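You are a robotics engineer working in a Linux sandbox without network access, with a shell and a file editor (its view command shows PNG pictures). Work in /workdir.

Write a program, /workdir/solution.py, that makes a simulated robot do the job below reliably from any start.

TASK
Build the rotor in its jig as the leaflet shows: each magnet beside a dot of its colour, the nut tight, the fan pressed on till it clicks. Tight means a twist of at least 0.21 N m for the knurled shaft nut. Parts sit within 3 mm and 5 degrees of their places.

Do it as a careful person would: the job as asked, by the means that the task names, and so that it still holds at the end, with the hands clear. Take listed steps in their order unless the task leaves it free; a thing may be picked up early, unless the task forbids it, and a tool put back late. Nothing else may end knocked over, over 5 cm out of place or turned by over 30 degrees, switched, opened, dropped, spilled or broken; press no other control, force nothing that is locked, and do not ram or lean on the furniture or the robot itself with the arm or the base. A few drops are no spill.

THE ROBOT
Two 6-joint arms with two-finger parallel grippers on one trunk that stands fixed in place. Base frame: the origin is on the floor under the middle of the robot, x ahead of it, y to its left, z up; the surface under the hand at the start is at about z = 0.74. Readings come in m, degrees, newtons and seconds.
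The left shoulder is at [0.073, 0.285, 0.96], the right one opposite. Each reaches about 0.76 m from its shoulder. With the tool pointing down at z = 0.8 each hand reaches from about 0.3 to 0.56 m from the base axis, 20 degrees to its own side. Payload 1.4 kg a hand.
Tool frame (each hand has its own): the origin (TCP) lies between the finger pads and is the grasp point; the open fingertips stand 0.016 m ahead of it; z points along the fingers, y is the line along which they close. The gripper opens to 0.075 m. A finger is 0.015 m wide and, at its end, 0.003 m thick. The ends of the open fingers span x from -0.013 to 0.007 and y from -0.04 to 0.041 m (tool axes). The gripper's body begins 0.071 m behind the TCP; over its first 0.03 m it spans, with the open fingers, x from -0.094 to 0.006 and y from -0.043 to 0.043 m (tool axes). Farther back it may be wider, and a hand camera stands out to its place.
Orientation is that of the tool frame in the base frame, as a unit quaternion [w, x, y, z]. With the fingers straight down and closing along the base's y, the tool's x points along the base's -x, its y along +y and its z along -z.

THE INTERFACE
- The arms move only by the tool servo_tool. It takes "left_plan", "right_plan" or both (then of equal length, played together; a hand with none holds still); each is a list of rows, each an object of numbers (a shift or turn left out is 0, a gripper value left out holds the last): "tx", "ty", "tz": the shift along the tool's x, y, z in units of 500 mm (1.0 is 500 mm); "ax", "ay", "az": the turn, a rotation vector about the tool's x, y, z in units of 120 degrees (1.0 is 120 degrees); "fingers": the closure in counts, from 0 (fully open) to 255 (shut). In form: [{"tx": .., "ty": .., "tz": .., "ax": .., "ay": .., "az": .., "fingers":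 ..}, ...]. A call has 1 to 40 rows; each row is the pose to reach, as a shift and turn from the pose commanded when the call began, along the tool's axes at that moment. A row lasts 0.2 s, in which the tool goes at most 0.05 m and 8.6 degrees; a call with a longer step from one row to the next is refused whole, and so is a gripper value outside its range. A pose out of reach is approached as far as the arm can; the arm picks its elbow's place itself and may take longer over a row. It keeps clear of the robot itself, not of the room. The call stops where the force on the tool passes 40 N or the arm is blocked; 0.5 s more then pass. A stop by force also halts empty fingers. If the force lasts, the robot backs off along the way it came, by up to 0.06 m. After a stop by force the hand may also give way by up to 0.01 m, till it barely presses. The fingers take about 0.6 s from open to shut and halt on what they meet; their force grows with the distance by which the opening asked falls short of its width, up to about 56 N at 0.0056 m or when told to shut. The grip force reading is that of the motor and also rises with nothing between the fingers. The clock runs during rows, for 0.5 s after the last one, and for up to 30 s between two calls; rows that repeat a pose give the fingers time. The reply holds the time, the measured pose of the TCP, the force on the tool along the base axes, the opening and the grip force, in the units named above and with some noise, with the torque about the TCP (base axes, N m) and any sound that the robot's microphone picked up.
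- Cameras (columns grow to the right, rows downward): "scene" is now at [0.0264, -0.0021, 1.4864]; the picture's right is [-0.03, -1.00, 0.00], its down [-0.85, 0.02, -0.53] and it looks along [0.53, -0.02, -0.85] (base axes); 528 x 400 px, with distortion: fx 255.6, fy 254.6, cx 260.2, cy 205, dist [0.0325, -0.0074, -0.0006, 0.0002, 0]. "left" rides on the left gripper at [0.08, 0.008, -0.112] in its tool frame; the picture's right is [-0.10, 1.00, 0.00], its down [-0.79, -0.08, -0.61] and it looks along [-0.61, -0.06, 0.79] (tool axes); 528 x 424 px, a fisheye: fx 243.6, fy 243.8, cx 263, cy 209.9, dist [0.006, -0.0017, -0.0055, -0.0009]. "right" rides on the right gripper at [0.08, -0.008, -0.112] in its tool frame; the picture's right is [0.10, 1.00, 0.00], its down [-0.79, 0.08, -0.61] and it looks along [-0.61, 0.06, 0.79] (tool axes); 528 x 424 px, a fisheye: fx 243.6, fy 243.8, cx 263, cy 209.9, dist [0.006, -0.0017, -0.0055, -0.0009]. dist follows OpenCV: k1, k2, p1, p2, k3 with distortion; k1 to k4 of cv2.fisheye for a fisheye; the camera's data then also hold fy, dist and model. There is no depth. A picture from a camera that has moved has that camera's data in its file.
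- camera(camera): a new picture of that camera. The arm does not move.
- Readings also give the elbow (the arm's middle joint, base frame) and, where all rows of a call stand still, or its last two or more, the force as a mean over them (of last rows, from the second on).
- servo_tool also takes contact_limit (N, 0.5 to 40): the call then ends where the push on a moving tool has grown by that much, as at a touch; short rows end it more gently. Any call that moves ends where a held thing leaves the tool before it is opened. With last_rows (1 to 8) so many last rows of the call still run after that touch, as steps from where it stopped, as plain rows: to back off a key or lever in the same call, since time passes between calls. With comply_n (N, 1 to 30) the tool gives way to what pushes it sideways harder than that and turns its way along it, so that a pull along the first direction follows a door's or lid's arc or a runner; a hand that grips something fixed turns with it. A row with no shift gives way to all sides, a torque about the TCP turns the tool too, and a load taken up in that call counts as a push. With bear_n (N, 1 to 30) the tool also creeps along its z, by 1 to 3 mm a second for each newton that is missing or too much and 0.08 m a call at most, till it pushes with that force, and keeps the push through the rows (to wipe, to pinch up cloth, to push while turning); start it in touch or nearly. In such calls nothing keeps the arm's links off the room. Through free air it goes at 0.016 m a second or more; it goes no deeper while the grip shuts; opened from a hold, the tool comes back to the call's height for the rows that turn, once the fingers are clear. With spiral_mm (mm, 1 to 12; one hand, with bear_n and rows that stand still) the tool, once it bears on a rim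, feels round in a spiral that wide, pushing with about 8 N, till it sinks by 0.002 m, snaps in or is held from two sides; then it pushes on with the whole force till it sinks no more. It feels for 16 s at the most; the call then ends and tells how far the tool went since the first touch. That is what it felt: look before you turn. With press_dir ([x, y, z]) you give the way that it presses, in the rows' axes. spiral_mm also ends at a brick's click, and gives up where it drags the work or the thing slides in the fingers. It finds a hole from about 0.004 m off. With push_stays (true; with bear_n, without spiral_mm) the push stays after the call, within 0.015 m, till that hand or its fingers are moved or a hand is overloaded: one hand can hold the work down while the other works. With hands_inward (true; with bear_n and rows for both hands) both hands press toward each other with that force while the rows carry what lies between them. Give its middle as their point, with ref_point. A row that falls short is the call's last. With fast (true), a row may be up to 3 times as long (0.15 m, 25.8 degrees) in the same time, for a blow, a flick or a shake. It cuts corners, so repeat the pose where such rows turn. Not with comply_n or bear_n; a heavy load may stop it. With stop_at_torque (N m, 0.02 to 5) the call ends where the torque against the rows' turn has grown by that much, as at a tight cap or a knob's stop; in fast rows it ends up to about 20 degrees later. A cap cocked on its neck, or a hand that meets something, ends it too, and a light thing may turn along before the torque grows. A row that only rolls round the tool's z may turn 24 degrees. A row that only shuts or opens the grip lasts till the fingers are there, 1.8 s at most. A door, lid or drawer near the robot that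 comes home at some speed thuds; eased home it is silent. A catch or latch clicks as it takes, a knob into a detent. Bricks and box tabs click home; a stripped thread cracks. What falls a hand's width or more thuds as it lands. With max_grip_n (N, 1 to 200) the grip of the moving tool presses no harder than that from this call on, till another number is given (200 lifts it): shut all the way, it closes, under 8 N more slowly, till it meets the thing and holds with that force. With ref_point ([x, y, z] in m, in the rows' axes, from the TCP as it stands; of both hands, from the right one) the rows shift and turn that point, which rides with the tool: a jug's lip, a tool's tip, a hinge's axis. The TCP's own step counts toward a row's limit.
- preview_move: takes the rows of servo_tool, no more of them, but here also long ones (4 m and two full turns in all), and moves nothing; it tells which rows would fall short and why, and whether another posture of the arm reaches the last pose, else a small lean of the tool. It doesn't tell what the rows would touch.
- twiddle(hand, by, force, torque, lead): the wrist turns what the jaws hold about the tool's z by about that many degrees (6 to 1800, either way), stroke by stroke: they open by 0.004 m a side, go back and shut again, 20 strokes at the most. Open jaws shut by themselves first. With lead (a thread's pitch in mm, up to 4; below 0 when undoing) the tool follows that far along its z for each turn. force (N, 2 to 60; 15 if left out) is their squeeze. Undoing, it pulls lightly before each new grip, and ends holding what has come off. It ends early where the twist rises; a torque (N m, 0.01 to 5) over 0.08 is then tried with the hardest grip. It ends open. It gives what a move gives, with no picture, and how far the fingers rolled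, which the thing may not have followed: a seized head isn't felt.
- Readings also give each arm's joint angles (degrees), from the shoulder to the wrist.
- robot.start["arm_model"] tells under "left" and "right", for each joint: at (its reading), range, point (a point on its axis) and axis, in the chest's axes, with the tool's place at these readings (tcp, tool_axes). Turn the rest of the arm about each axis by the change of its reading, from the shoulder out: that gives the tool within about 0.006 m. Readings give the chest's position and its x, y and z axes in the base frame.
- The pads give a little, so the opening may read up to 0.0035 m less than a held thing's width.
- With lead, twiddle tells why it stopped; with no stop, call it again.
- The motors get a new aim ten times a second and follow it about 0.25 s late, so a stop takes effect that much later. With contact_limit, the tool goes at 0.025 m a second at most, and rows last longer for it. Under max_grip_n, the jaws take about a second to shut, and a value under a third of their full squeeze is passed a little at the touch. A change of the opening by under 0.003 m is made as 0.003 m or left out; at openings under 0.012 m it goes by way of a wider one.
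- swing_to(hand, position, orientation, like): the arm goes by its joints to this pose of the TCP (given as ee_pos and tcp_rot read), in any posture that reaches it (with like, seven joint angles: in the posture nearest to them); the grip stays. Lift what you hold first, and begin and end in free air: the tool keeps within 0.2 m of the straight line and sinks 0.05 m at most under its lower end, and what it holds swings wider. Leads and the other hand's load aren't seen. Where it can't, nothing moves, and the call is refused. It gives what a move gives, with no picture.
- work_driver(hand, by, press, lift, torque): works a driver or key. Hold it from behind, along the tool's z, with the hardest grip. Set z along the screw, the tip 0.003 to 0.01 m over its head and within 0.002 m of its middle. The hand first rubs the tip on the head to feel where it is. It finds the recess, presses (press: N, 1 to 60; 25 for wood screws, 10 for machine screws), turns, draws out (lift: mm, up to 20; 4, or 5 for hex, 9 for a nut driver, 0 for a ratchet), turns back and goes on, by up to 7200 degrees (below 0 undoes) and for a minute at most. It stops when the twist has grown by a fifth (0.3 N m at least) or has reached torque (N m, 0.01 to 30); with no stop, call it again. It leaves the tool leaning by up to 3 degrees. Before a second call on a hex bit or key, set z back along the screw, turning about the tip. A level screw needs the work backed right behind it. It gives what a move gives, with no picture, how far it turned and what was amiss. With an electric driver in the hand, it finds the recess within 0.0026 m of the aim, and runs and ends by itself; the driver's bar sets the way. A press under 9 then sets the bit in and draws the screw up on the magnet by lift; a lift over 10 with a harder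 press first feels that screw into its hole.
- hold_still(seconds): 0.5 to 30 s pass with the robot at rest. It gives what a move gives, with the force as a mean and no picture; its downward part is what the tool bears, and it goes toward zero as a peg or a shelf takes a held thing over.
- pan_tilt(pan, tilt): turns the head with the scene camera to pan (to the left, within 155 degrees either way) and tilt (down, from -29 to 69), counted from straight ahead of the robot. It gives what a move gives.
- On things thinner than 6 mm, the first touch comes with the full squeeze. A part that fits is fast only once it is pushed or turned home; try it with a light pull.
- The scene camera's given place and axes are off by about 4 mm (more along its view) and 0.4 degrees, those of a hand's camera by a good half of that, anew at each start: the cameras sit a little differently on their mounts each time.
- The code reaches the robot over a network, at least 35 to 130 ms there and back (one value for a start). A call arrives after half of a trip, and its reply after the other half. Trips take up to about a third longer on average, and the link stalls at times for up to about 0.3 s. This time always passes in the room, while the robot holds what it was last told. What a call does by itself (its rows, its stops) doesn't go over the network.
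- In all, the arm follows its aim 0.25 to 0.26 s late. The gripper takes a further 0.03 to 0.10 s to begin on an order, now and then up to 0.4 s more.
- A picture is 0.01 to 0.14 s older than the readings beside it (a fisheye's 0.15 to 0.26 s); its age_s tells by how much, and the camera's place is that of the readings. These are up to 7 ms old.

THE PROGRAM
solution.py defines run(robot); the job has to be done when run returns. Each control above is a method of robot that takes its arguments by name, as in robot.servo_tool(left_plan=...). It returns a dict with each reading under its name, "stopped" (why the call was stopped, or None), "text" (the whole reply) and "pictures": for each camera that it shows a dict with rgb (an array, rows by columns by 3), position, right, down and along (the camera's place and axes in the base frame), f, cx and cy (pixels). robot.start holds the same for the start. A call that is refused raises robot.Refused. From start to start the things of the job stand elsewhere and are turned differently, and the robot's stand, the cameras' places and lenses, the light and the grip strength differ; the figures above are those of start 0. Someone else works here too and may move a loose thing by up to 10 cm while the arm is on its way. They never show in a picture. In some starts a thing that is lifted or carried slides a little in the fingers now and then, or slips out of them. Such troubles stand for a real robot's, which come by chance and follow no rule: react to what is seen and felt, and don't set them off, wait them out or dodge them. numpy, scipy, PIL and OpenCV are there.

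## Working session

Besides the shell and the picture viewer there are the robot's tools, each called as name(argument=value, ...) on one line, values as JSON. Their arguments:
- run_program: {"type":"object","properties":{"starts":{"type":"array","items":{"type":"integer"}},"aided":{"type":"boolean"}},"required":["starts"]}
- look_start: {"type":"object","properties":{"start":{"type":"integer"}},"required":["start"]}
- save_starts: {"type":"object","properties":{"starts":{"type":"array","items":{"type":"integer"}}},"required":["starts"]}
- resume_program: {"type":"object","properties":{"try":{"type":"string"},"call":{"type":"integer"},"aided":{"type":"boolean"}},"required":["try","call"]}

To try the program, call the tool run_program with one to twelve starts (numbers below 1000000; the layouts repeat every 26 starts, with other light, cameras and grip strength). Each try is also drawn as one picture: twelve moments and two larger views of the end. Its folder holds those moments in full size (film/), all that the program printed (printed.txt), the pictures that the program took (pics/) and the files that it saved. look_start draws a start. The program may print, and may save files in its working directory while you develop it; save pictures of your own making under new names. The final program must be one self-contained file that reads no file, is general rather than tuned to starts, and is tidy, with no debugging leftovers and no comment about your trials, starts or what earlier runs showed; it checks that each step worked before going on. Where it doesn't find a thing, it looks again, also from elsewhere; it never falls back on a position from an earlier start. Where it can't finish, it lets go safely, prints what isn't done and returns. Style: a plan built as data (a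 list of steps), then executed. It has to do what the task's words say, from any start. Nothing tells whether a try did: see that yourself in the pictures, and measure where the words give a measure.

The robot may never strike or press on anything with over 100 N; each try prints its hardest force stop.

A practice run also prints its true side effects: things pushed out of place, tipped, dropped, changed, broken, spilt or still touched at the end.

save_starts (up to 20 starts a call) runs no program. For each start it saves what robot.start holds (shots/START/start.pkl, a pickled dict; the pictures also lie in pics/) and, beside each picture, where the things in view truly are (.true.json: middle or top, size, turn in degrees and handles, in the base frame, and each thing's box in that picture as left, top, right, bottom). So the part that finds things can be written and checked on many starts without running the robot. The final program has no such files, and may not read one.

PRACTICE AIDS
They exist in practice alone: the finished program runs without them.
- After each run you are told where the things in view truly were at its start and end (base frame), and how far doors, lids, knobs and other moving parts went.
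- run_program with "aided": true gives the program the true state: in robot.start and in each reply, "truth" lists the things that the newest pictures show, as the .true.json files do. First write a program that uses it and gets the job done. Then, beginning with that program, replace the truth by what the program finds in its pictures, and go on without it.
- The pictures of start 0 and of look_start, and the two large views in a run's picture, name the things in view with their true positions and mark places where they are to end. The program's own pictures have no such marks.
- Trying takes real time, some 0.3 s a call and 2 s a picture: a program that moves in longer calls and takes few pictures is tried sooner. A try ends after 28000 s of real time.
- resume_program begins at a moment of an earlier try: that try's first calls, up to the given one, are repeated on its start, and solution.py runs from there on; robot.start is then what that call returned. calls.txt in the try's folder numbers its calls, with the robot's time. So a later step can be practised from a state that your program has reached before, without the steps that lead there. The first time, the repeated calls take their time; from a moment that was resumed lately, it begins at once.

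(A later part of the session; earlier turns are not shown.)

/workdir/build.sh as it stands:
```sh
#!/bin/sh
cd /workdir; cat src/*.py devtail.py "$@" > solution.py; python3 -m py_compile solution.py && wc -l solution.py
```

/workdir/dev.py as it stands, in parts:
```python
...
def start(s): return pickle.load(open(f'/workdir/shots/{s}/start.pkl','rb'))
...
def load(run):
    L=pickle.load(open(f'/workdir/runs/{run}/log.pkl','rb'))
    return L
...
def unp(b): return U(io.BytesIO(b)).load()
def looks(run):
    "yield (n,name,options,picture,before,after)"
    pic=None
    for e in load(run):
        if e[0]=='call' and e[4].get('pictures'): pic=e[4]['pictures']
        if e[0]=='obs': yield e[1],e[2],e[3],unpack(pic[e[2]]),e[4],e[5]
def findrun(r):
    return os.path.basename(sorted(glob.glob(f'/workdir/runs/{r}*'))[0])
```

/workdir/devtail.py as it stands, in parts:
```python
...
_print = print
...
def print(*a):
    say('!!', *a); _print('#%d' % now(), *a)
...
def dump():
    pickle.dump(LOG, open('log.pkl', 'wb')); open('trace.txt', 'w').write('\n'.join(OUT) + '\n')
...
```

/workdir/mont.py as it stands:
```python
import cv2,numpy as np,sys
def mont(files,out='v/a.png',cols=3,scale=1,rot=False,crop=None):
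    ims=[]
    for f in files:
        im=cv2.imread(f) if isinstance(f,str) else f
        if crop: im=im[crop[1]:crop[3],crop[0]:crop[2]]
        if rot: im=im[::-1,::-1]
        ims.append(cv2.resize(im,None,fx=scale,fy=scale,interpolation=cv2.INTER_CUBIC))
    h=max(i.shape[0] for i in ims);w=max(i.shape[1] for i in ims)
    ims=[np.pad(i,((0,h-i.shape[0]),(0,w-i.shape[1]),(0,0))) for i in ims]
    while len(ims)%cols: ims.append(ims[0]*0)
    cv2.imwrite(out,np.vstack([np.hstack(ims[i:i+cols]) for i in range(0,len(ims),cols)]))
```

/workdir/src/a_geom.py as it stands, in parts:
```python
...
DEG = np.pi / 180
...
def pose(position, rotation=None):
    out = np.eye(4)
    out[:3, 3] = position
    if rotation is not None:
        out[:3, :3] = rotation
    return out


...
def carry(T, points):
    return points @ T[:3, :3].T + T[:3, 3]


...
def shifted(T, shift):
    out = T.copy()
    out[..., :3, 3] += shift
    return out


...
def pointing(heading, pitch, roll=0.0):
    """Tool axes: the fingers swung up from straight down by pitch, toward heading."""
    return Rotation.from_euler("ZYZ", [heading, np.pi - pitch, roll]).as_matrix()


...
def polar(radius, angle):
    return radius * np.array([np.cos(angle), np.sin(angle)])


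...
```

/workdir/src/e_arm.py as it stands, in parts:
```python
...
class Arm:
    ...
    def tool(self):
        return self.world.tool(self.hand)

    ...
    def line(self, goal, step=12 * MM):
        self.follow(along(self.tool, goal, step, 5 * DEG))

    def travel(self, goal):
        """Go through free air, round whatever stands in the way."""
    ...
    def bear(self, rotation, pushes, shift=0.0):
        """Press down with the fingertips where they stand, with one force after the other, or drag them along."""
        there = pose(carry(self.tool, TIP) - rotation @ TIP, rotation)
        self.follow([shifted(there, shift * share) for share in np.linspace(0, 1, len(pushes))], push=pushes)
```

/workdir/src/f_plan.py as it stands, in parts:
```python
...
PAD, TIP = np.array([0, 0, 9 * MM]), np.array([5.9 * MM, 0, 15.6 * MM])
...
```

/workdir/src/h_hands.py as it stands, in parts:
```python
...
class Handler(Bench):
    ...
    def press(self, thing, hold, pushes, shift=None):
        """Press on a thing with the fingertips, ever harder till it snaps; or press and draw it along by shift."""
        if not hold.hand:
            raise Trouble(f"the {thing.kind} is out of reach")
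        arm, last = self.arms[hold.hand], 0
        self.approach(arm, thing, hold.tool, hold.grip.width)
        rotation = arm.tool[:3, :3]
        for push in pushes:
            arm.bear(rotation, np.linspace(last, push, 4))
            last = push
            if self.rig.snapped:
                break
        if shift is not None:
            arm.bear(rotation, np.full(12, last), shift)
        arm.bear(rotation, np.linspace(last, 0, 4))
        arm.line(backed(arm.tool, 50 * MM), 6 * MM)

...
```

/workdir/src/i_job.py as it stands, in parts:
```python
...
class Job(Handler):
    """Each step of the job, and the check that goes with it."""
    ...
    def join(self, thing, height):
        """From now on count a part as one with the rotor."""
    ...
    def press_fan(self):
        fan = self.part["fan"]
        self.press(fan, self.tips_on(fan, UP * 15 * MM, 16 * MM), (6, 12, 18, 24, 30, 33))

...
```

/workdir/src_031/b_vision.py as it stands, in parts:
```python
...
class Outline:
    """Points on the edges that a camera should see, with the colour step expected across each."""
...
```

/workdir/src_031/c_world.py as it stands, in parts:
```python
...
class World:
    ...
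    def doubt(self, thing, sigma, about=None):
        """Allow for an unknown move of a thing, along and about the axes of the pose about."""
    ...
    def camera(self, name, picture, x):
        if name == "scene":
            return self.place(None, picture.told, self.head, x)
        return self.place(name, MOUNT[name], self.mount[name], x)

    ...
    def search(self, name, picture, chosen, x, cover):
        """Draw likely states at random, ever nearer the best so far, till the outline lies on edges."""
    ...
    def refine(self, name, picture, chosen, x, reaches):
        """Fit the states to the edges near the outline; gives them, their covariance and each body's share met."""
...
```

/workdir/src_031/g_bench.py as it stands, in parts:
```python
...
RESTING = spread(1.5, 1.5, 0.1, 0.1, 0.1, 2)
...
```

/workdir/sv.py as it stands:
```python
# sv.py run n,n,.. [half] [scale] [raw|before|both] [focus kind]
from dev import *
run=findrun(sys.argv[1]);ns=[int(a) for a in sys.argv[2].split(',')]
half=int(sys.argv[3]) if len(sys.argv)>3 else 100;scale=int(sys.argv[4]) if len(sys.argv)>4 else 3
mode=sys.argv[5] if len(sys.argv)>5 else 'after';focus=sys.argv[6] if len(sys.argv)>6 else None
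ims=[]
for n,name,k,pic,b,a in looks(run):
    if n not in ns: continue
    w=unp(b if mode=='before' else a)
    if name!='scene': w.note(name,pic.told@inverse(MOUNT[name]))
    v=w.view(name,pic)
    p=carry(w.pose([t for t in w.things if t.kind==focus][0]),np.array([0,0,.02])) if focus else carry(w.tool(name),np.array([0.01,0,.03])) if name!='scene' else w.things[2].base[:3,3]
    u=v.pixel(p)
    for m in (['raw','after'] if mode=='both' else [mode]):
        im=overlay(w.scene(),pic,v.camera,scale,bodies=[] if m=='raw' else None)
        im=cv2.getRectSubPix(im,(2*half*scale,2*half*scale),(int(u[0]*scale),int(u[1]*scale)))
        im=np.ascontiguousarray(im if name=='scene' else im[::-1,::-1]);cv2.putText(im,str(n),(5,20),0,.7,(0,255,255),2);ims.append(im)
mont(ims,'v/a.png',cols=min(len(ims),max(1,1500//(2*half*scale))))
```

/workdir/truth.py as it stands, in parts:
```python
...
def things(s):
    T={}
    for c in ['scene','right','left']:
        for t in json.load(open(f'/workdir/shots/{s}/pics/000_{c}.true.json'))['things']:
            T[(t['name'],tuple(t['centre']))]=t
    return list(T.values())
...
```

```bash
cd /workdir && python3 - <<'E'
def sub(f,a,b):
    s=open(f).read(); assert s.count(a)==1,(f,a,s.count(a)); open(f,'w').write(s.replace(a,b))
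sub('src/h_hands.py','''            arm.bear(rotation, np.linspace(last, push, 4))
            last = push
            if self.rig.snapped:
                break
''','''            snapped = self.rig.snapped
            arm.bear(rotation, np.linspace(last, push, 4))
            last = push
            if snapped:
                break
''')
sub('src/h_hands.py','ever harder till it snaps; or press','ever harder till just after it snaps; or press')
sub('src/i_job.py','(6, 12, 18, 24, 30, 33)','(6, 12, 17, 22, 27, 32, 36, 36)')
E
./build.sh; free -m
```

```text
1784 solution.py
               total        used        free      shared  buff/cache   available
Mem:            3987         310        3540          13         357        3676
Swap:              0           0           0
```

run_program(starts=[9,3,1,4,19,18], aided=true)

```text
start 9: the program ran to its end; ended at 276 s after 200 calls; force stops 0; side effects: none; picture: runs/033_start9/film.png
truly, at the start (base frame, m): collared shaft middle [0.519, 0.345, 0.797], turned -77.0 degrees; slotted core middle [0.424, 0.107, 0.756], turned -126.0 degrees; brass end ring middle [0.643, 0.009, 0.747], turned -53.0 degrees; red magnet middle [0.394, -0.132, 0.761], turned -84.0 degrees; blue magnet middle [0.399, -0.179, 0.761], turned -84.0 degrees; red magnet middle [0.404, -0.225, 0.761], turned -84.0 degrees; blue magnet middle [0.442, -0.127, 0.761], turned -84.0 degrees; red magnet middle [0.447, -0.174, 0.761], turned -84.0 degrees; blue magnet middle [0.452, -0.22, 0.761], turned -84.0 degrees; knurled shaft nut middle [0.51, -0.173, 0.746], turned -123.0 degrees; cooling fan middle [0.57, -0.314, 0.747], turned 54.0 degrees; shaft holder middle [0.605, 0.14, 0.754], turned -90.0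 degrees; magnet holder middle [0.423, -0.176, 0.747], turned -84.0 degrees
truly, at the end (base frame, m): collared shaft middle [0.535, 0.0, 0.814], turned -90.0 degrees; slotted core middle [0.535, 0.0, 0.811], turned -91.0 degrees; brass end ring middle [0.643, 0.009, 0.747], turned -53.0 degrees; red magnet middle [0.394, -0.132, 0.761], turned -84.0 degrees; blue magnet middle [0.399, -0.179, 0.761], turned -84.0 degrees; red magnet middle [0.404, -0.225, 0.761], turned -84.0 degrees; blue magnet middle [0.442, -0.127, 0.761], turned -84.0 degrees; blue magnet middle [0.452, -0.22, 0.761], turned -84.0 degrees; knurled shaft nut middle [0.51, -0.173, 0.746], turned -123.0 degrees; cooling fan middle [0.57, -0.314, 0.747], turned 54.0 degrees; magnet holder middle [0.423, -0.176, 0.747], turned -84.0 degrees
#145 put a magnet into slot 2: the blue isn't where it was
#157 put a magnet into slot 2: the blue isn't where it was
#169 put a magnet into slot 2: the blue isn't where it was
#181 put a magnet into slot 2: the blue isn't where it was
#193 put a magnet into slot 2: the blue isn't where it was
#200 NOT DONE put a magnet into slot 2

start 3: the program ran to its end; ended at 556 s after 311 calls; force stops 0; side effects: none; picture: runs/033_start3/film.png
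truly, at the start (base frame, m): collared shaft middle [0.44, 0.122, 0.797], turned 103.0 degrees; slotted core middle [0.43, 0.009, 0.756], turned 153.0 degrees; brass end ring middle [0.457, 0.223, 0.747], turned -119.0 degrees; red magnet middle [0.422, -0.076, 0.761], turned -86.0 degrees; blue magnet middle [0.426, -0.123, 0.761], turned -86.0 degrees; red magnet middle [0.43, -0.17, 0.761], turned -86.0 degrees; blue magnet middle [0.47, -0.073, 0.761], turned -86.0 degrees; red magnet middle [0.474, -0.119, 0.761], turned -86.0 degrees; blue magnet middle [0.477, -0.166, 0.761], turned -86.0 degrees; knurled shaft nut middle [0.6, -0.118, 0.746], turned 76.0 degrees; cooling fan middle [0.711, -0.23, 0.747], turned -125.0 degrees; magnet holder middle [0.45, -0.121, 0.747], turned -86.0 degrees; shaft holder middle [0.605, 0.19, 0.754], turned -90.0 degrees
truly, at the end (base frame, m): collared shaft middle [0.535, 0.05, 0.814], turned -90.0 degrees; slotted core middle [0.625, -0.039, 0.768], turned 10.0 degrees; brass end ring middle [0.457, 0.223, 0.747], turned -119.0 degrees; red magnet middle [0.422, -0.079, 0.761], turned -86.0 degrees; blue magnet middle [0.425, -0.126, 0.761], turned -86.0 degrees; red magnet middle [0.426, -0.173, 0.761], turned -86.0 degrees; blue magnet middle [0.47, -0.077, 0.761], turned -86.0 degrees; red magnet middle [0.473, -0.123, 0.761], turned -86.0 degrees; blue magnet middle [0.476, -0.17, 0.761], turned -86.0 degrees; knurled shaft nut middle [0.6, -0.118, 0.746], turned 76.0 degrees; cooling fan middle [0.711, -0.23, 0.747], turned -125.0 degrees
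#110 slide the core onto the shaft: the core slipped out of the fingers
#161 slide the core onto the shaft: the core can't be found
#209 slide the core onto the shaft: the core can't be found
#257 slide the core onto the shaft: the core can't be found
#305 slide the core onto the shaft: the core can't be found
#311 NOT DONE slide the core onto the shaft

start 1: the program ran to its end; ended at 350 s after 245 calls; force stops 0; side effects: none; picture: runs/033_start1/film.png
truly, at the start (base frame, m): collared shaft middle [0.442, 0.198, 0.797], turned -151.0 degrees; slotted core middle [0.498, 0.067, 0.756], turned -99.0 degrees; brass end ring middle [0.65, -0.15, 0.747], turned 98.0 degrees; red magnet middle [0.45, -0.26, 0.761], turned -112.0 degrees; blue magnet middle [0.432, -0.304, 0.761], turned -112.0 degrees; red magnet middle [0.414, -0.347, 0.761], turned -112.0 degrees; blue magnet middle [0.494, -0.278, 0.761], turned -112.0 degrees; red magnet middle [0.477, -0.322, 0.761], turned -112.0 degrees; blue magnet middle [0.459, -0.365, 0.761], turned -112.0 degrees; knurled shaft nut middle [0.588, -0.253, 0.746], turned 127.0 degrees; cooling fan middle [0.784, -0.278, 0.747], turned 12.0 degrees; magnet holder middle [0.454, -0.313, 0.747], turned -112.0 degrees; shaft holder middle [0.605, 0.04, 0.754], turned -90.0 degrees
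truly, at the end (base frame, m): collared shaft middle [0.535, -0.1, 0.814], turned -90.0 degrees; slotted core middle [0.535, -0.1, 0.811], turned -91.0 degrees; brass end ring middle [0.65, -0.15, 0.747], turned 98.0 degrees; red magnet middle [0.451, -0.26, 0.761], turned -112.0 degrees; blue magnet middle [0.433, -0.304, 0.761], turned -112.0 degrees; red magnet middle [0.415, -0.348, 0.761], turned -112.0 degrees; blue magnet middle [0.524, -0.118, 0.811], turned -31.0 degrees; red magnet middle [0.515, -0.1, 0.811], turned -91.0 degrees; blue magnet middle [0.46, -0.366, 0.761], turned -112.0 degrees; knurled shaft nut middle [0.588, -0.253, 0.746], turned 127.0 degrees; cooling fan middle [0.784, -0.278, 0.747], turned 12.0 degrees; magnet holder middle [0.455, -0.313, 0.747], turned -112.0 degrees
#191 put a magnet into slot 3: the red isn't where it was
#203 put a magnet into slot 3: the red isn't where it was
#215 put a magnet into slot 3: the red isn't where it was
#227 put a magnet into slot 3: the red isn't where it was
#239 put a magnet into slot 3: the red isn't where it was
#245 NOT DONE put a magnet into slot 3

start 4: the program ran to its end; ended at 559 s after 341 calls; force stops 0; side effects: none; picture: runs/033_start4/film.png
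truly, at the start (base frame, m): collared shaft middle [0.659, 0.132, 0.797], turned 21.0 degrees; slotted core middle [0.387, 0.075, 0.756], turned 97.0 degrees; brass end ring middle [0.489, 0.452, 0.747], turned 142.0 degrees; red magnet middle [0.471, -0.055, 0.761], turned -90.0 degrees; blue magnet middle [0.471, -0.102, 0.761], turned -90.0 degrees; red magnet middle [0.472, -0.149, 0.761], turned -90.0 degrees; blue magnet middle [0.519, -0.055, 0.761], turned -90.0 degrees; red magnet middle [0.519, -0.102, 0.761], turned -90.0 degrees; blue magnet middle [0.52, -0.149, 0.761], turned -90.0 degrees; knurled shaft nut middle [0.685, 0.014, 0.746], turned 22.0 degrees; cooling fan middle [0.655, -0.088, 0.747], turned -38.0 degrees; magnet holder middle [0.495, -0.102, 0.747], turned -90.0 degrees; shaft holder middle [0.605, 0.24, 0.754], turned -90.0 degrees
truly, at the end (base frame, m): collared shaft middle [0.535, 0.1, 0.814], turned -89.0 degrees; slotted core middle [0.535, 0.1, 0.811], turned -91.0 degrees; brass end ring middle [0.489, 0.452, 0.747], turned 142.0 degrees; red magnet middle [0.514, 0.1, 0.811], turned -91.0 degrees; blue magnet middle [0.524, 0.083, 0.811], turned -31.0 degrees; red magnet middle [0.472, -0.15, 0.761], turned -90.0 degrees; blue magnet middle [0.519, -0.055, 0.761], turned -89.0 degrees; red magnet middle [0.519, -0.102, 0.761], turned -90.0 degrees; blue magnet middle [0.52, -0.149, 0.761], turned -90.0 degrees; knurled shaft nut middle [0.685, 0.014, 0.746], turned 22.0 degrees; cooling fan middle [0.655, -0.088, 0.747], turned -38.0 degrees
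#272 put a magnet into slot 3: the red isn't where it was
#289 put a magnet into slot 3: the red isn't where it was
#304 put a magnet into slot 3: the red isn't where it was
#319 put a magnet into slot 3: the red isn't where it was
#333 put a magnet into slot 3: the red isn't where it was
#341 NOT DONE put a magnet into slot 3

start 19: the program ran to its end; ended at 487 s after 330 calls; force stops 0; side effects: none; picture: runs/033_start19/film.png
truly, at the start (base frame, m): collared shaft middle [0.399, 0.33, 0.797], turned 135.0 degrees; slotted core middle [0.704, 0.017, 0.756], turned -34.0 degrees; brass end ring middle [0.531, 0.135, 0.747], turned -137.0 degrees; red magnet middle [0.403, -0.058, 0.761], turned -93.0 degrees; blue magnet middle [0.4, -0.105, 0.761], turned -93.0 degrees; red magnet middle [0.398, -0.152, 0.761], turned -93.0 degrees; blue magnet middle [0.45, -0.06, 0.761], turned -93.0 degrees; red magnet middle [0.448, -0.107, 0.761], turned -93.0 degrees; blue magnet middle [0.446, -0.154, 0.761], turned -93.0 degrees; knurled shaft nut middle [0.706, -0.1, 0.746], turned -26.0 degrees; cooling fan middle [0.627, -0.149, 0.747], turned -27.0 degrees; magnet holder middle [0.424, -0.106, 0.747], turned -93.0 degrees; shaft holder middle [0.655, 0.14, 0.754], turned -90.0 degrees
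truly, at the end (base frame, m): collared shaft middle [0.585, 0.0, 0.814], turned -90.0 degrees; slotted core middle [0.585, 0.0, 0.811], turned -90.0 degrees; brass end ring middle [0.531, 0.135, 0.747], turned -137.0 degrees; blue magnet middle [0.575, -0.018, 0.811], turned -30.0 degrees; red magnet middle [0.398, -0.152, 0.761], turned -93.0 degrees; blue magnet middle [0.451, -0.06, 0.761], turned -93.0 degrees; red magnet middle [0.448, -0.107, 0.761], turned -93.0 degrees; blue magnet middle [0.446, -0.154, 0.761], turned -93.0 degrees; knurled shaft nut middle [0.706, -0.1, 0.746], turned -26.0 degrees; cooling fan middle [0.627, -0.149, 0.747], turned -27.0 degrees
#269 put a magnet into slot 3: the red isn't where it was
#283 put a magnet into slot 3: the red isn't where it was
#295 put a magnet into slot 3: the red isn't where it was
#309 put a magnet into slot 3: the red isn't where it was
#323 put a magnet into slot 3: the red isn't where it was
#330 NOT DONE put a magnet into slot 3

start 18: the program ran to its end; ended at 865 s after 552 calls; force stops 0; side effects: none; picture: runs/033_start18/film.png
truly, at the start (base frame, m): collared shaft middle [0.478, 0.069, 0.797], turned 164.0 degrees; slotted core middle [0.434, 0.18, 0.756], turned 143.0 degrees; brass end ring middle [0.329, 0.188, 0.747], turned -15.0 degrees; red magnet middle [0.444, -0.013, 0.761], turned -115.0 degrees; blue magnet middle [0.424, -0.056, 0.761], turned -115.0 degrees; red magnet middle [0.404, -0.098, 0.761], turned -115.0 degrees; blue magnet middle [0.487, -0.033, 0.761], turned -115.0 degrees; red magnet middle [0.467, -0.076, 0.761], turned -115.0 degrees; blue magnet middle [0.448, -0.119, 0.761], turned -115.0 degrees; knurled shaft nut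 middle [0.692, 0.022, 0.746], turned 146.0 degrees; cooling fan middle [0.612, -0.027, 0.747], turned -14.0 degrees; magnet holder middle [0.446, -0.066, 0.747], turned -115.0 degrees; shaft holder middle [0.655, 0.24, 0.754], turned -90.0 degrees
truly, at the end (base frame, m): collared shaft middle [0.585, 0.1, 0.814], turned -92.0 degrees; slotted core middle [0.585, 0.1, 0.811], turned -92.0 degrees; brass end ring middle [0.329, 0.188, 0.747], turned -15.0 degrees; blue magnet middle [0.574, 0.082, 0.811], turned -32.0 degrees; red magnet middle [0.564, 0.101, 0.811], turned -92.0 degrees; blue magnet middle [0.492, -0.036, 0.761], turned -116.0 degrees; red magnet middle [0.459, -0.261, 0.748], turned -60.0 degrees; knurled shaft nut middle [0.692, 0.022, 0.746], turned 146.0 degrees; cooling fan middle [0.612, -0.027, 0.747], turned -14.0 degrees
#300 put a magnet into slot 5: the grip missed the red
#331 put a magnet into slot 5: the grip missed the red
#362 put a magnet into slot 5: the grip missed the red
#493 put a magnet into slot 5: the red won't go on
#543 put a magnet into slot 5: the red slipped out of the fingers
#552 NOT DONE put a magnet into slot 5
```

```bash
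cd /workdir; for s in 9 3 1 4 19 18; do echo "-- $s"; grep "====" runs/033_start$s/trace.txt | sed -n '1p;$p' | cut -c1-100; done; for s in 9 1 4 19; do echo "-- $s";  grep -m1 -B7 "!!" runs/033_start$s/trace.txt | cut -c1-170; done; echo; grep -m1 -B12 -A6 "!!" runs/033_start3/trace.txt | cut -c1-250
```

```text
-- 9
==== step 0 find the jig and the parts call 0 t 0.0 real 17:40:36
==== step 4 put a magnet into slot 2 call 138 t 191.1 real 17:43:49
-- 3
==== step 0 find the jig and the parts call 0 t 0.0 real 17:40:51
==== step 2 slide the core onto the shaft call 92 t 139.1 real 17:42:58
-- 1
==== step 0 find the jig and the parts call 0 t 0.0 real 17:40:37
==== step 5 put a magnet into slot 3 call 184 t 254.6 real 17:44:56
-- 4
==== step 0 find the jig and the parts call 0 t 0.0 real 17:40:36
==== step 5 put a magnet into slot 3 call 264 t 389.3 real 17:46:58
-- 19
==== step 0 find the jig and the parts call 0 t 0.0 real 17:40:52
==== step 5 put a magnet into slot 3 call 258 t 377.6 real 17:47:13
-- 18
==== step 0 find the jig and the parts call 0 t 0.0 real 17:40:37
==== step 7 put a magnet into slot 5 call 276 t 430.2 real 17:47:15
-- 9
 #140 look r [ 0.2  0.2 -0.1] ho99 ji89 st94 fa96 ri83 nu91 ro66
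located holder (418.1 -180.6 -0.0) tilt 0.0,0.1 yaw -84.2 TRUE (423 -176 0) tilt 0 yaw 6 
magnets ['red', 'blue', 'red', 'blue', 'blue']
way blue 3.4 right cost 3.4 w16 pitch 30 direct
 #141 servo_tool r 200 F [-0.3, 0.1, -0.9] M [0.0, -0.02, 0.0] w 28.7 g 0.1 []
 #143 look r [-0.3 -0.8 -1. ] ho98 ji86 st68 fa92 ri88 nu94 ro46 re84 bl73 re96 bl73 bl86
 #145 look r [0.4 0.8 0.9] ho92 ji75 st55 fa100 nu93 ro38 re78 bl84 re96 bl7 bl61
!! put a magnet into slot 2: the blue isn't where it was
-- 1
 #186 look r [0.9 0.3 0.4] ho100 ji92 st100 fa100 ri96 nu90 ro69
located holder (451.8 -314.3 0.3) tilt -0.1,0.3 yaw -112.5 TRUE (455 -313 0) tilt 0 yaw -22 
magnets ['red', 'blue', 'red', 'blue']
way red 3.7 right cost 3.7 w5 pitch 38 direct
 #187 servo_tool r 200 F [1.6, 0.0, -0.5] M [0.02, -0.04, 0.0] w 19.1 g 0.2 []
 #189 look r [-0.7  0.3 -0.1] ho96 ji75 fa90 ri88 nu97 ro28 re75 bl58 re65 bl85
 #191 look r [ 0.4 -1.5  0.8] ho98 ji60 fa91 ri70 nu87 ro24 re32 bl66 re54 bl92
!! put a magnet into slot 3: the red isn't where it was
-- 4
==== step 5 put a magnet into slot 3 call 264 t 389.3 real 17:46:58
 #269 look r [0.4 0.7 1.1] ho100 ji88 st91 fa100 nu92 ro66
located holder (495.6 -104.1 -0.0) tilt -0.0,0.1 yaw -90.1 TRUE (495 -103 0) tilt 0 yaw 0 
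magnets ['red', 'blue', 'red', 'blue']
way red 5.0 right cost 5.0 w5 pitch 43 direct
 #270 servo_tool r 200 F [2.9, 0.6, 0.6] M [0.0, -0.03, 0.03] w 19.0 g 0.1 []
 #272 look r [-1.9 -0.1  0.9] ho97 ji54 fa89 nu89 ro35 re89 bl47 re43 bl53
!! put a magnet into slot 3: the red isn't where it was
-- 19
magnets ['red', 'blue', 'red', 'blue']
way red 4.6 right cost 4.6 w5 pitch 43 direct
 #263 servo_tool r 200 F [-2.0, -0.8, -0.1] M [-0.01, 0.04, 0.02] w 19.0 g 0.0 []
 #265 look r [-1.5 -0.8 -1.3] ho72 ji69 fa93 ri52 nu88 ro41 re48 bl10 re50 bl42
 #267 look r [ 1.2 -1.1  0.5] ho50 ji68 fa71 ri60 nu58 ro25 re48 bl5 re48 bl26
 #268 settle 1 [-0.1  0.2 -0.6] bias [-0.   0.  -0.2]
 #269 look r [-0.1 -0.1 -0. ] ho50 ji69 fa75 ri57 nu40 ro29 re43 bl0 re32 bl23
!! put a magnet into slot 3: the red isn't where it was

 #96 look l [-0.9 -1.6 -1.1] ho100 ji80 st96 fa94 co68 ri93 nu96 ro67
 #98 look l [ 1.2  1.8 -0.5] ho100 ji66 fa89 co70 nu93 ro81
located core (430.5 12.8 0.0) tilt 0.0,0.0 yaw -116.0 TRUE (430 9 0) tilt 0 yaw 243 ['red', 'blue', 'red', 'blue', 'red', 'blue']
way core 1.5 left cost 1.5 w56 pitch 33 direct
 #99 servo_tool l 200 F [3.6, -2.4, 0.0] M [0.04, 0.04, 0.03] w 74.6 g 0.1 []
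 #101 look l [ 0.5  1.1 -2.5] ho96 ji54 fa90 co90 nu95 ro60
 #103 look l [ 0.9  0.5 -0.1] ho96 ji63 co88 ro70
 #105 settle 2 [-0.7 -0.1 -0.8] bias [-0.1  0.  -0.2]
 #106 look l [-0.6  0.2 -0.7] ho100 ji70 co91 ro77
 #107 servo_tool l 50 F [1.3, 0.5, -0.3] M [0.02, 0.09, 0.0] w 55.8 g 49.1 []
attached core (430.4 13.4 -0.2) tilt 0.2,0.1 yaw -117.6 TRUE (430 9 0) tilt 0 yaw 243
 #110 servo_tool l  F [0.7, 0.0, 0.9] M [0.02, 0.0, -0.01] w 6.9 g 0.0 ['heard: thud', 'stopped in row 1 (left hand): the held thing left the tool; the commanded pose is now the measured one']
!! slide the core onto the shaft: the core slipped out of the fingers
 #111 servo_tool l 200 F [-0.2, 1.1, 0.8] M [-0.02, -0.01, -0.02] w 18.8 g 0.1 []
 #114 servo_tool l 200 F [1.3, -1.8, 0.2] M [0.02, 0.01, 0.02] w 74.9 g 0.1 []
 #116 look l [-0.7 -1.3 -1.4] ho96 ji78 st98 co4 ri100 ro14
rests core False (-106.4 -41.3 -2.3) tilt -0.7,-0.4 yaw -0.6 TRUE (625 -39 -2) tilt 90 yaw 100
 #118 look l [ 0.5 -0.6  0.8] ho80 ji65 st96 co0 nu96 ro69
 #125 look r [1.9 1.5 3.1] ho45 ji83 st57 fa92 co14 ri100 nu91 ro63
```

```bash
cd /workdir && cat > t26.py <<'E'
from dev import *
run=findrun(sys.argv[1]);a,b=int(sys.argv[2]),int(sys.argv[3])
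for e in load(run):
    if e[0]=='call' and a<=e[1]<=b:
        r=e[4];h='left' if 'left_plan' in e[3] or e[3].get('hand')=='left' else 'right'
        tr=' | '.join('%s %d,%d,%d t%d y%d'%(t['name'].split()[-1][:4],t['centre'][0]*1e3,t['centre'][1]*1e3,round((t['foot_top_z'][0]-.74)*1e3),t['tilt'],t['yaw']+90) for t in r.get('truth') or [] if any(k in t['name'] for k in sys.argv[4].split(',')))
        if e[2]=='camera': print(e[1],'cam',tr)
        else: print(e[1],h[0],len(e[3].get(h+'_plan',[])),'t%.1f'%r['time'],((np.array(r[h+'_ee_pos'])-[0,0,.74])*1e3).round(),'w%.1f g%.0f'%(r[h+'_width']*1e3,r[h+'_gripper_force']),r[h+'_force'],tr,[l for l in r['text'].split('\n') if l.startswith(('heard','stopped'))] or '')
E
python3 t26.py 033_start3 106 112 core; awk '/==== step 7/,0' runs/033_start18/trace.txt | grep -v "look\|settle\|servo_tool . 200" | cut -c1-200 | head -70;  python3 sv.py 033_start9 145 60 4 both; cp v/a.png v/b1.png; python3 sv.py 033_start1 191 60 4 both; cp v/a.png v/b2.png;  python3 sv.py 033_start19 267 60 4 both; cp v/a.png v/b3.png; python3 sv.py 033_start4 272 60 4 both red; python3 -c "
import cv2,numpy as np
i=[cv2.imread('v/%s.png'%n) for n in ('b1','b2','b3','a')]
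cv2.imwrite('v/a.png',cv2.resize(np.vstack([np.hstack(i[:2]),np.hstack(i[2:])]),None,fx=.75,fy=.75,interpolation=cv2.INTER_AREA))"
```

```text
106 cam core 430,9,0 t0 y243
107 l 1 t160.4 [430.  15.  30.] w55.8 g49 [1.3, 0.5, -0.3] core 430,9,0 t0 y243 
108 l 6 t162.2 [428.  16.  49.] w55.8 g48 [1.5, 0.8, -5.7] core 428,10,17 t1 y243 
109 l 5 t164.0 [433.  13. 204.] w55.8 g0 [0.3, 0.0, 0.3] core 435,6,67 t1 y246 
110 l 19 t165.1 [430.  14. 206.] w6.9 g0 [0.7, 0.0, 0.9] core 562,-49,-11 t90 y-80 ['heard: thud', 'stopped in row 1 (left hand): the held thing left the tool; the commanded pose is now the measured one']
111 l 1 t166.1 [430.  15. 206.] w18.8 g0 [-0.2, 1.1, 0.8] core 613,-41,-7 t90 y-80 
112 l 0 t166.8 [430.  15. 206.] w18.8 g0 [1.0, 0.1, 0.5] core 625,-39,-2 t90 y100 
==== step 7 put a magnet into slot 5 call 276 t 430.2 real 17:47:15
located holder (442.0 -62.8 0.2) tilt 0.2,0.2 yaw -114.8 TRUE (446 -66 0) tilt 0 yaw -25 
magnets ['blue', 'red']
way red 7.7 left cost 7.7 w5 pitch 45 direct
 #289 servo_tool l  F [-1.1, 0.5, 18.6] M [2.53, -1.57, 0.53] w 19.5 g 0.1 []
 #291 servo_tool l  F [-2.6, 1.3, 21.7] M [2.79, -1.76, 0.7] w 19.5 g 0.1 []
 #292 servo_tool l  F [-3.1, 2.7, 26.8] M [3.3, -2.2, 0.8] w 19.5 g 0.1 []
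 #293 servo_tool l  F [-5.1, 2.4, 26.9] M [3.33, -2.28, 0.92] w 19.5 g 0.0 []
 #294 servo_tool l  F [-5.3, 2.6, 22.2] M [2.87, -2.0, 0.87] w 19.5 g 0.0 []
 #295 servo_tool l  F [-2.7, 1.3, 25.4] M [3.34, -2.25, 0.84] w 19.5 g 0.0 []
 #296 servo_tool l  F [-3.4, 0.3, 25.6] M [3.28, -2.2, 0.83] w 19.5 g 0.0 []
 #297 servo_tool l  F [-5.6, 3.1, 27.0] M [3.32, -2.35, 0.95] w 19.5 g 0.1 []
 #298 servo_tool l  F [-6.2, 4.1, 21.0] M [2.57, -1.91, 0.89] w 19.5 g 0.1 []
 #300 servo_tool l 50 F [-2.4, 2.9, 22.7] M [2.88, -1.97, 0.74] w 0.0 g 33.6 []
!! put a magnet into slot 5: the grip missed the red
stands out 4 None
located holder (442.1 -62.7 0.2) tilt 0.2,0.3 yaw -114.8 TRUE (446 -66 0) tilt 0 yaw -25 
magnets ['blue', 'red']
way red 7.6 left cost 7.6 w5 pitch 45 direct
 #320 servo_tool l  F [-2.9, 3.5, 19.0] M [2.3, -1.32, 0.4] w 18.6 g 0.1 []
 #322 servo_tool l  F [-4.1, 2.9, 22.9] M [2.85, -1.79, 0.69] w 18.6 g 0.0 []
 #323 servo_tool l  F [-2.3, 3.0, 25.5] M [3.24, -2.01, 0.7] w 18.6 g 0.1 []
 #324 servo_tool l  F [-2.2, 3.4, 25.7] M [3.28, -2.07, 0.73] w 18.6 g 0.0 []
 #325 servo_tool l  F [-2.3, 0.9, 24.2] M [3.21, -2.05, 0.76] w 18.6 g 0.1 []
 #326 servo_tool l  F [-2.7, 1.9, 27.5] M [3.42, -2.17, 0.75] w 18.6 g 0.2 []
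 #327 servo_tool l  F [-4.9, 2.8, 26.7] M [3.35, -2.24, 0.9] w 18.6 g 0.1 []
 #328 servo_tool l  F [-1.8, 2.0, 23.8] M [3.04, -1.9, 0.69] w 18.6 g 0.0 []
 #329 servo_tool l  F [-4.6, 3.9, 21.3] M [2.76, -1.91, 0.84] w 18.6 g 0.1 []
 #331 servo_tool l 50 F [-5.4, 3.3, 21.2] M [2.8, -1.96, 0.8] w 0.0 g 38.8 []
!! put a magnet into slot 5: the grip missed the red
stands out 4 None
located holder (442.1 -62.9 0.2) tilt 0.2,0.4 yaw -114.7 TRUE (446 -66 0) tilt 0 yaw -25 
magnets ['blue', 'red']
way red 7.5 left cost 7.5 w5 pitch 45 direct
 #351 servo_tool l  F [-4.1, 4.5, 19.4] M [2.45, -1.45, 0.61] w 18.9 g 0.0 []
 #353 servo_tool l  F [-4.2, 4.2, 24.0] M [2.97, -1.81, 0.73] w 18.9 g 0.1 []
 #354 servo_tool l  F [-1.5, 2.9, 25.6] M [3.36, -1.97, 0.66] w 18.9 g 0.1 []
 #355 servo_tool l  F [-1.0, 3.5, 26.3] M [3.24, -1.97, 0.65] w 18.9 g 0.1 []
 #356 servo_tool l  F [-3.0, 4.4, 26.5] M [3.2, -2.08, 0.83] w 18.9 g 0.1 []
 #357 servo_tool l  F [-2.1, 3.9, 26.3] M [3.18, -1.96, 0.7] w 18.9 g 0.0 []
 #358 servo_tool l  F [-0.6, 2.0, 24.2] M [3.13, -1.84, 0.62] w 18.9 g 0.1 []
 #359 servo_tool l  F [-0.8, 4.3, 25.7] M [3.16, -1.89, 0.59] w 18.9 g 0.2 []
 #360 servo_tool l  F [-1.3, 2.5, 27.6] M [3.5, -2.16, 0.7] w 18.9 g 0.1 []
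 #362 servo_tool l 50 F [-1.4, 3.0, 26.3] M [3.38, -2.03, 0.68] w 0.0 g 38.7 []
!! put a magnet into slot 5: the grip missed the red
stands out 4 None
located holder (442.1 -62.9 0.3) tilt 0.2,0.5 yaw -114.8 TRUE (446 -66 0) tilt 0 yaw -25 
magnets ['blue', 'red']
way red 7.6 left cost 7.6 w5 pitch 45 direct
 #388 servo_tool l 50 F [2.0, -1.5, -0.3] M [0.0, -0.02, 0.03] w 4.0 g 50.4 []
attached red (466.9 -74.2 5.3) tilt -0.2,0.8 yaw -25.6 TRUE (470 -78 10) tilt 1 yaw -26
   feel 83.0 (0, 0, 0) -> [ 0.8  0.1 85. ] F [0.3, 0.6, 0.5] TRUE (597 118 88) tilt 1 yaw 62
   feel 78.0 (0, 0, 0) -> [ 1.2 -3.4 83.9] F [-0.9, -0.5, 3.4] TRUE (600 117 87) tilt 0 yaw 63
   feel 83.0 (0, 0, 0) -> [ 0.6 -0.3 84.4] F [-4.0, 1.3, -0.9] TRUE (597 117 87) tilt 1 yaw 63
   feel 78.0 (0, 0, 0) -> [ 1.2 -4.2 84.1] F [-3.2, 0.8, 3.9] TRUE (601 116 87) tilt 1 yaw 63
   feel 83.0 (-1.3, 0, 0) -> [ 0.4  0.7 84.8] F [-0.3, 0.3, 1.4] TRUE (597 117 87) tilt 0 yaw 63
   feel 78.0 (-1.3, 0, 0) -> [ 1.4 -3.9 84.3] F [-2.6, 0.6, 3.3] TRUE (601 116 87) tilt 1 yaw 63
   feel 83.0 (1.3, 0, 0) -> [ 0.6 -1.5 84.9] F [-0.8, 0.6, 2.6] TRUE (600 116 87) tilt 0 yaw 63
   feel 78.0 (1.3, 0, 0) -> [ 1.1 -6.4 84.6] F [-3.1, 2.2, 3.5] TRUE (605 114 87) tilt 1 yaw 63
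   feel 83.0 (0, 1.2, 4) -> [ 2.4 -0.4 85. ] F [-4.5, 0.7, 0.5] TRUE (601 118 87) tilt 0 yaw 67
   feel 78.0 (0, 1.2, 4) -> [ 3.1 -5.3 84.7] F [-2.0, 0.2, 4.9] TRUE (605 116 87) tilt 1 yaw 67
   feel 83.0 (0, -1.2, -4) -> [-1.4 -0.5 85. ] F [-1.2, -0.8, 1.9] TRUE (599 113 87) tilt 0 yaw 59
   feel 78.0 (0, -1.2, -4) -> [-0.2 -6.2 84.7] F [-1.2, 0.4, 4.4] TRUE (604 111 86) tilt 2 yaw 58
   feel 83.0 (-2.8, 0, 0) -> [-0.2  3.  85.1] F [-0.4, 0.6, 0.7] TRUE (598 116 87) tilt 1 yaw 62
   feel 78.0 (-2.8, 0, 0) -> [ 0.6 -2.9 84.8] F [-1.0, 0.3, 4.0] TRUE (603 113 86) tilt 2 yaw 62
   feel 83.0 (2.8, 0, 0) -> [-0.4 -4.  85.4] F [-0.7, -0.3, 1.5] TRUE (605 112 87) tilt 2 yaw 62
   feel 78.0 (2.8, 0, 0) -> [ 1.2 -8.6 85.2] F [-4.5, 2.0, 5.4] TRUE (609 111 87) tilt 3 yaw 62
   feel 83.0 (0, 0, 9) -> [-0.2 -2.1 84.9] F [0.5, -0.1, 2.6] TRUE (604 114 86) tilt 2 yaw 70
   feel 78.0 (0, 0, 9) -> [-0.  -6.1 85.4] F [-4.7, 1.1, 3.2] TRUE (608 112 87) tilt 3 yaw 70
   feel 83.0 (0, 0, -9) -> [ 1.5 -3.1 88.6] F [-1.8, 0.2, 4.9] TRUE (604 113 86) tilt 5 yaw 51
```

View /workdir/v/a.png

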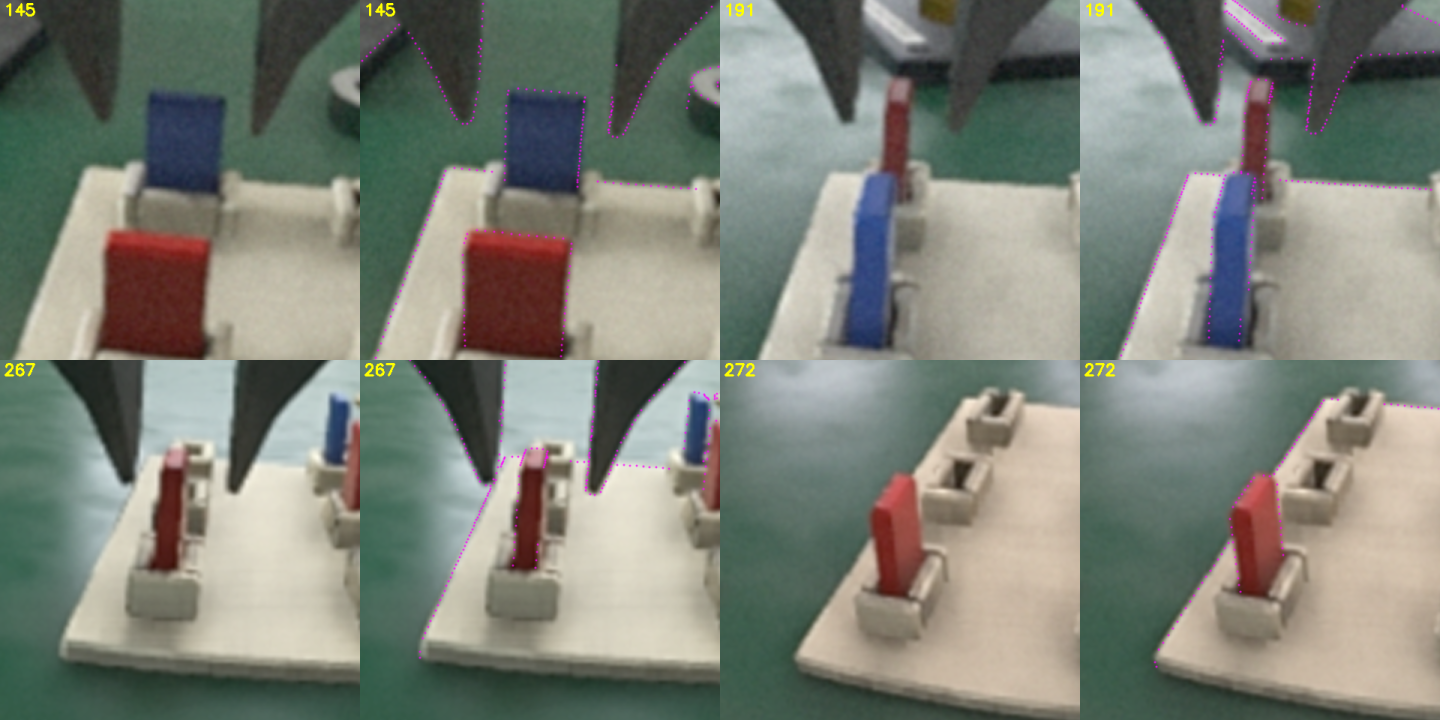

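```bash
cd /workdir && cat > t27.py <<'E'
# share benchmark: true shares and shares of displaced things
from dev import *
import collections
mode=sys.argv[1]
if mode!='old':
    p=[float(x) for x in mode.split(',')]
    def likeness(self, change):
        scale=np.ones_like(self.step); scale[:,0]=np.clip(p[0]-p[1]*np.linalg.norm(self.step[:,1:],axis=1),p[2],1)
        step=self.step*scale; change=change*scale[:,None]
        size = np.linalg.norm(step, axis=1)[:, None]
        way = (step / size)[:, None]
        along = (change * way).sum(-1)
        return np.clip((along - 0.7 * np.linalg.norm(change - along[..., None] * way, axis=-1)) / size, 0, None)
    Outline.likeness=likeness
S=collections.defaultdict(list);F=collections.defaultdict(list);rng=np.random.default_rng(0)
for run in ['031_start0']+['033_start%d'%s for s in (9,3,1,4,19,18)]:
    for i,(n,name,k,pic,b,a) in enumerate(looks(run)):
        if name=='scene' or i%2 or (run.endswith('t3') and n>108) or (run.endswith('18') and n>285): continue
        w=unp(a);tip=carry(w.tool(name),PAD)
        near=sorted(range(len(w.things)),key=lambda k:np.linalg.norm(carry(w.pose(w.things[k]),w.things[k].shapes[0].middle)-tip))[:2]
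        near=[k for k in near if w.things[k].kind!='leaflet']
        x,c,sh=w.refine(name,pic,near,w.mean,(3,2))
        for k in sh: S[w.things[k].kind].append(sh[k])
        k=near[0];t=w.things[k]
        if t.hand: continue
        t.base=shifted(t.base,np.r_[polar(rng.uniform(.015,.05),rng.uniform(0,7)),0]);w.doubt(t,RESTING)
        own=np.zeros_like(w.cover);own[t.states,t.states]=w.cover[t.states,t.states]
        x=w.search(name,pic,[k],w.mean,own);x,c,sh=w.refine(name,pic,[k],x,(4,3,2))
        if k in sh: F[t.kind].append(sh[k])
print(mode)
for k in S: print('%-7s n%3d true'%(k,len(S[k])),(np.percentile(S[k],[0,3,10,50])*100).round(),'false n%d'%len(F[k]),(np.percentile(F[k] or [0],[50,90,100])*100).round())
E
(python3 t27.py old > o1.txt &  python3 t27.py 1.3,1.6,0.25 > o2.txt; wait; paste o1.txt o2.txt | column -t -s$'\t'); grep -A8 "via\|attached shaft" runs/033_start3/trace.txt | grep "way\|feel\|attached\|located" | cut -c1-150 | head; python3 sv.py 033_start18 299,387,400,404 80 3 both
```

```text
way shaft 11.0 left cost 0.9 w12 pitch 35 via (606.6 193.1 0.0) tilt -0.0,-0.0 yaw -60.3
attached shaft (441.8 125.2 0.1) tilt -0.1,0.2 yaw -167.3 TRUE (440 122 0) tilt 0 yaw 193
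   feel 24.0 (0, 0, 0) -> [ 0.8  0.7 23.2] F [0.1, -0.3, -1.4] TRUE (605 191 22) tilt 1 yaw -59
attached shaft (609.5 194.7 8.4) tilt -0.1,-0.1 yaw -59.1 TRUE (607 190 8) tilt 0 yaw -59
   feel 33.5 (0, 0, 0) -> [ 1.   0.2 34.6] F [-1.4, 0.7, -0.7] TRUE (535 50 33) tilt 0 yaw 0bash: column: command not found
```

View /workdir/v/a.png

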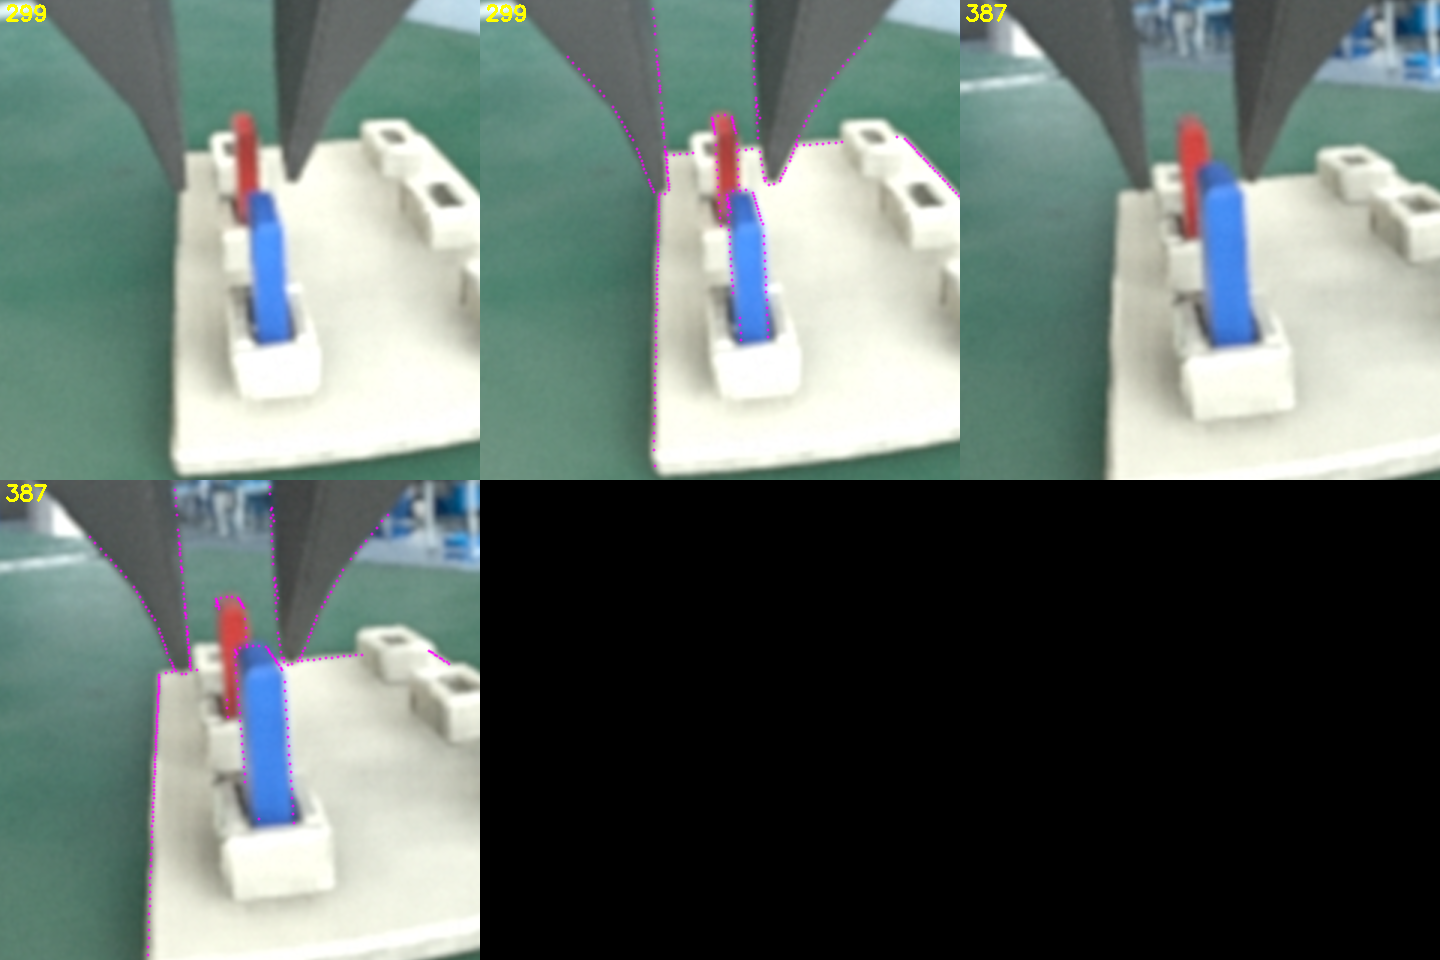

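```bash
cd /workdir && paste o1.txt o2.txt; cat > x2.py <<'E'
def run(robot):
    for i,(p,t) in enumerate([(5,55)]):
        robot.pan_tilt(pan=p,tilt=t); time.sleep(.5)
        r=robot.camera(camera='scene'); pickle.dump(r['pictures'],open('s%d.pkl'%i,'wb'))
    job=Job(robot); arm=job.arms['right']
    for i,(x,y,z,h,p) in enumerate([(.36,-.12,.93,50,55),(.33,-.05,.88,35,65)]):
        arm.travel(pose([x,y,z],pointing(h*DEG,p*DEG))); arm.line(arm.tool); time.sleep(.6)
        r=robot.camera(camera='right'); cv2.imwrite('r%d.png'%i,r['pictures']['right']['rgb'][::-1,::-1,::-1]); pickle.dump(r['pictures'],open('r%d.pkl'%i,'wb'))
    _print(robot.start['left_joint angles'],robot.start['left_ee_pos'],robot.start['left_tcp_rot'])
E
./build.sh x2.py
```

```text
old	1.3,1.6,0.25
shaft   n 63 true [35. 58. 60. 68.] false n23 [ 2.  7. 10.]	shaft   n 63 true [33. 52. 59. 64.] false n23 [ 4.  6. 10.]
core    n 64 true [31. 42. 56. 73.] false n20 [ 5.  9. 13.]	core    n 64 true [31. 42. 55. 73.] false n20 [ 4. 10. 13.]
jig     n 62 true [49. 53. 57. 74.] false n4 [18. 69. 85.]	jig     n 62 true [53. 55. 60. 76.] false n4 [18. 68. 85.]
holder  n 39 true [ 94.  95.  97. 100.] false n19 [ 7. 58. 74.]	holder  n 39 true [84. 94. 96. 99.] false n19 [ 4. 51. 74.]
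rotor   n162 true [20. 45. 52. 65.] false n23 [ 4.  8. 11.]	rotor   n162 true [21. 42. 55. 65.] false n23 [ 4.  8. 10.]
red     n 69 true [12. 24. 38. 73.] false n23 [ 0.  7. 29.]	red     n 69 true [33. 47. 52. 76.] false n23 [ 0.  7. 29.]
blue    n 78 true [10. 13. 27. 64.] false n26 [ 0. 13. 21.]	blue    n 78 true [23. 31. 56. 73.] false n26 [ 0. 14. 28.]
ring    n 11 true [58. 59. 60. 79.] false n5 [5. 6. 6.]	ring    n 11 true [61. 62. 64. 79.] false n5 [4. 7. 8.]
nut     n 53 true [12. 26. 61. 82.] false n35 [ 4. 12. 20.]	nut     n 53 true [12. 26. 52. 72.] false n35 [ 4. 11. 16.]
fan     n  7 true [ 96.  96.  96. 100.] false n0 [0. 0. 0.]	fan     n  7 true [90. 91. 91. 96.] false n0 [0. 0. 0.]
stand   n 16 true [33. 34. 57. 90.] false n0 [0. 0. 0.]	stand   n 16 true [33. 34. 36. 89.] false n0 [0. 0. 0.]
1793 solution.py
```

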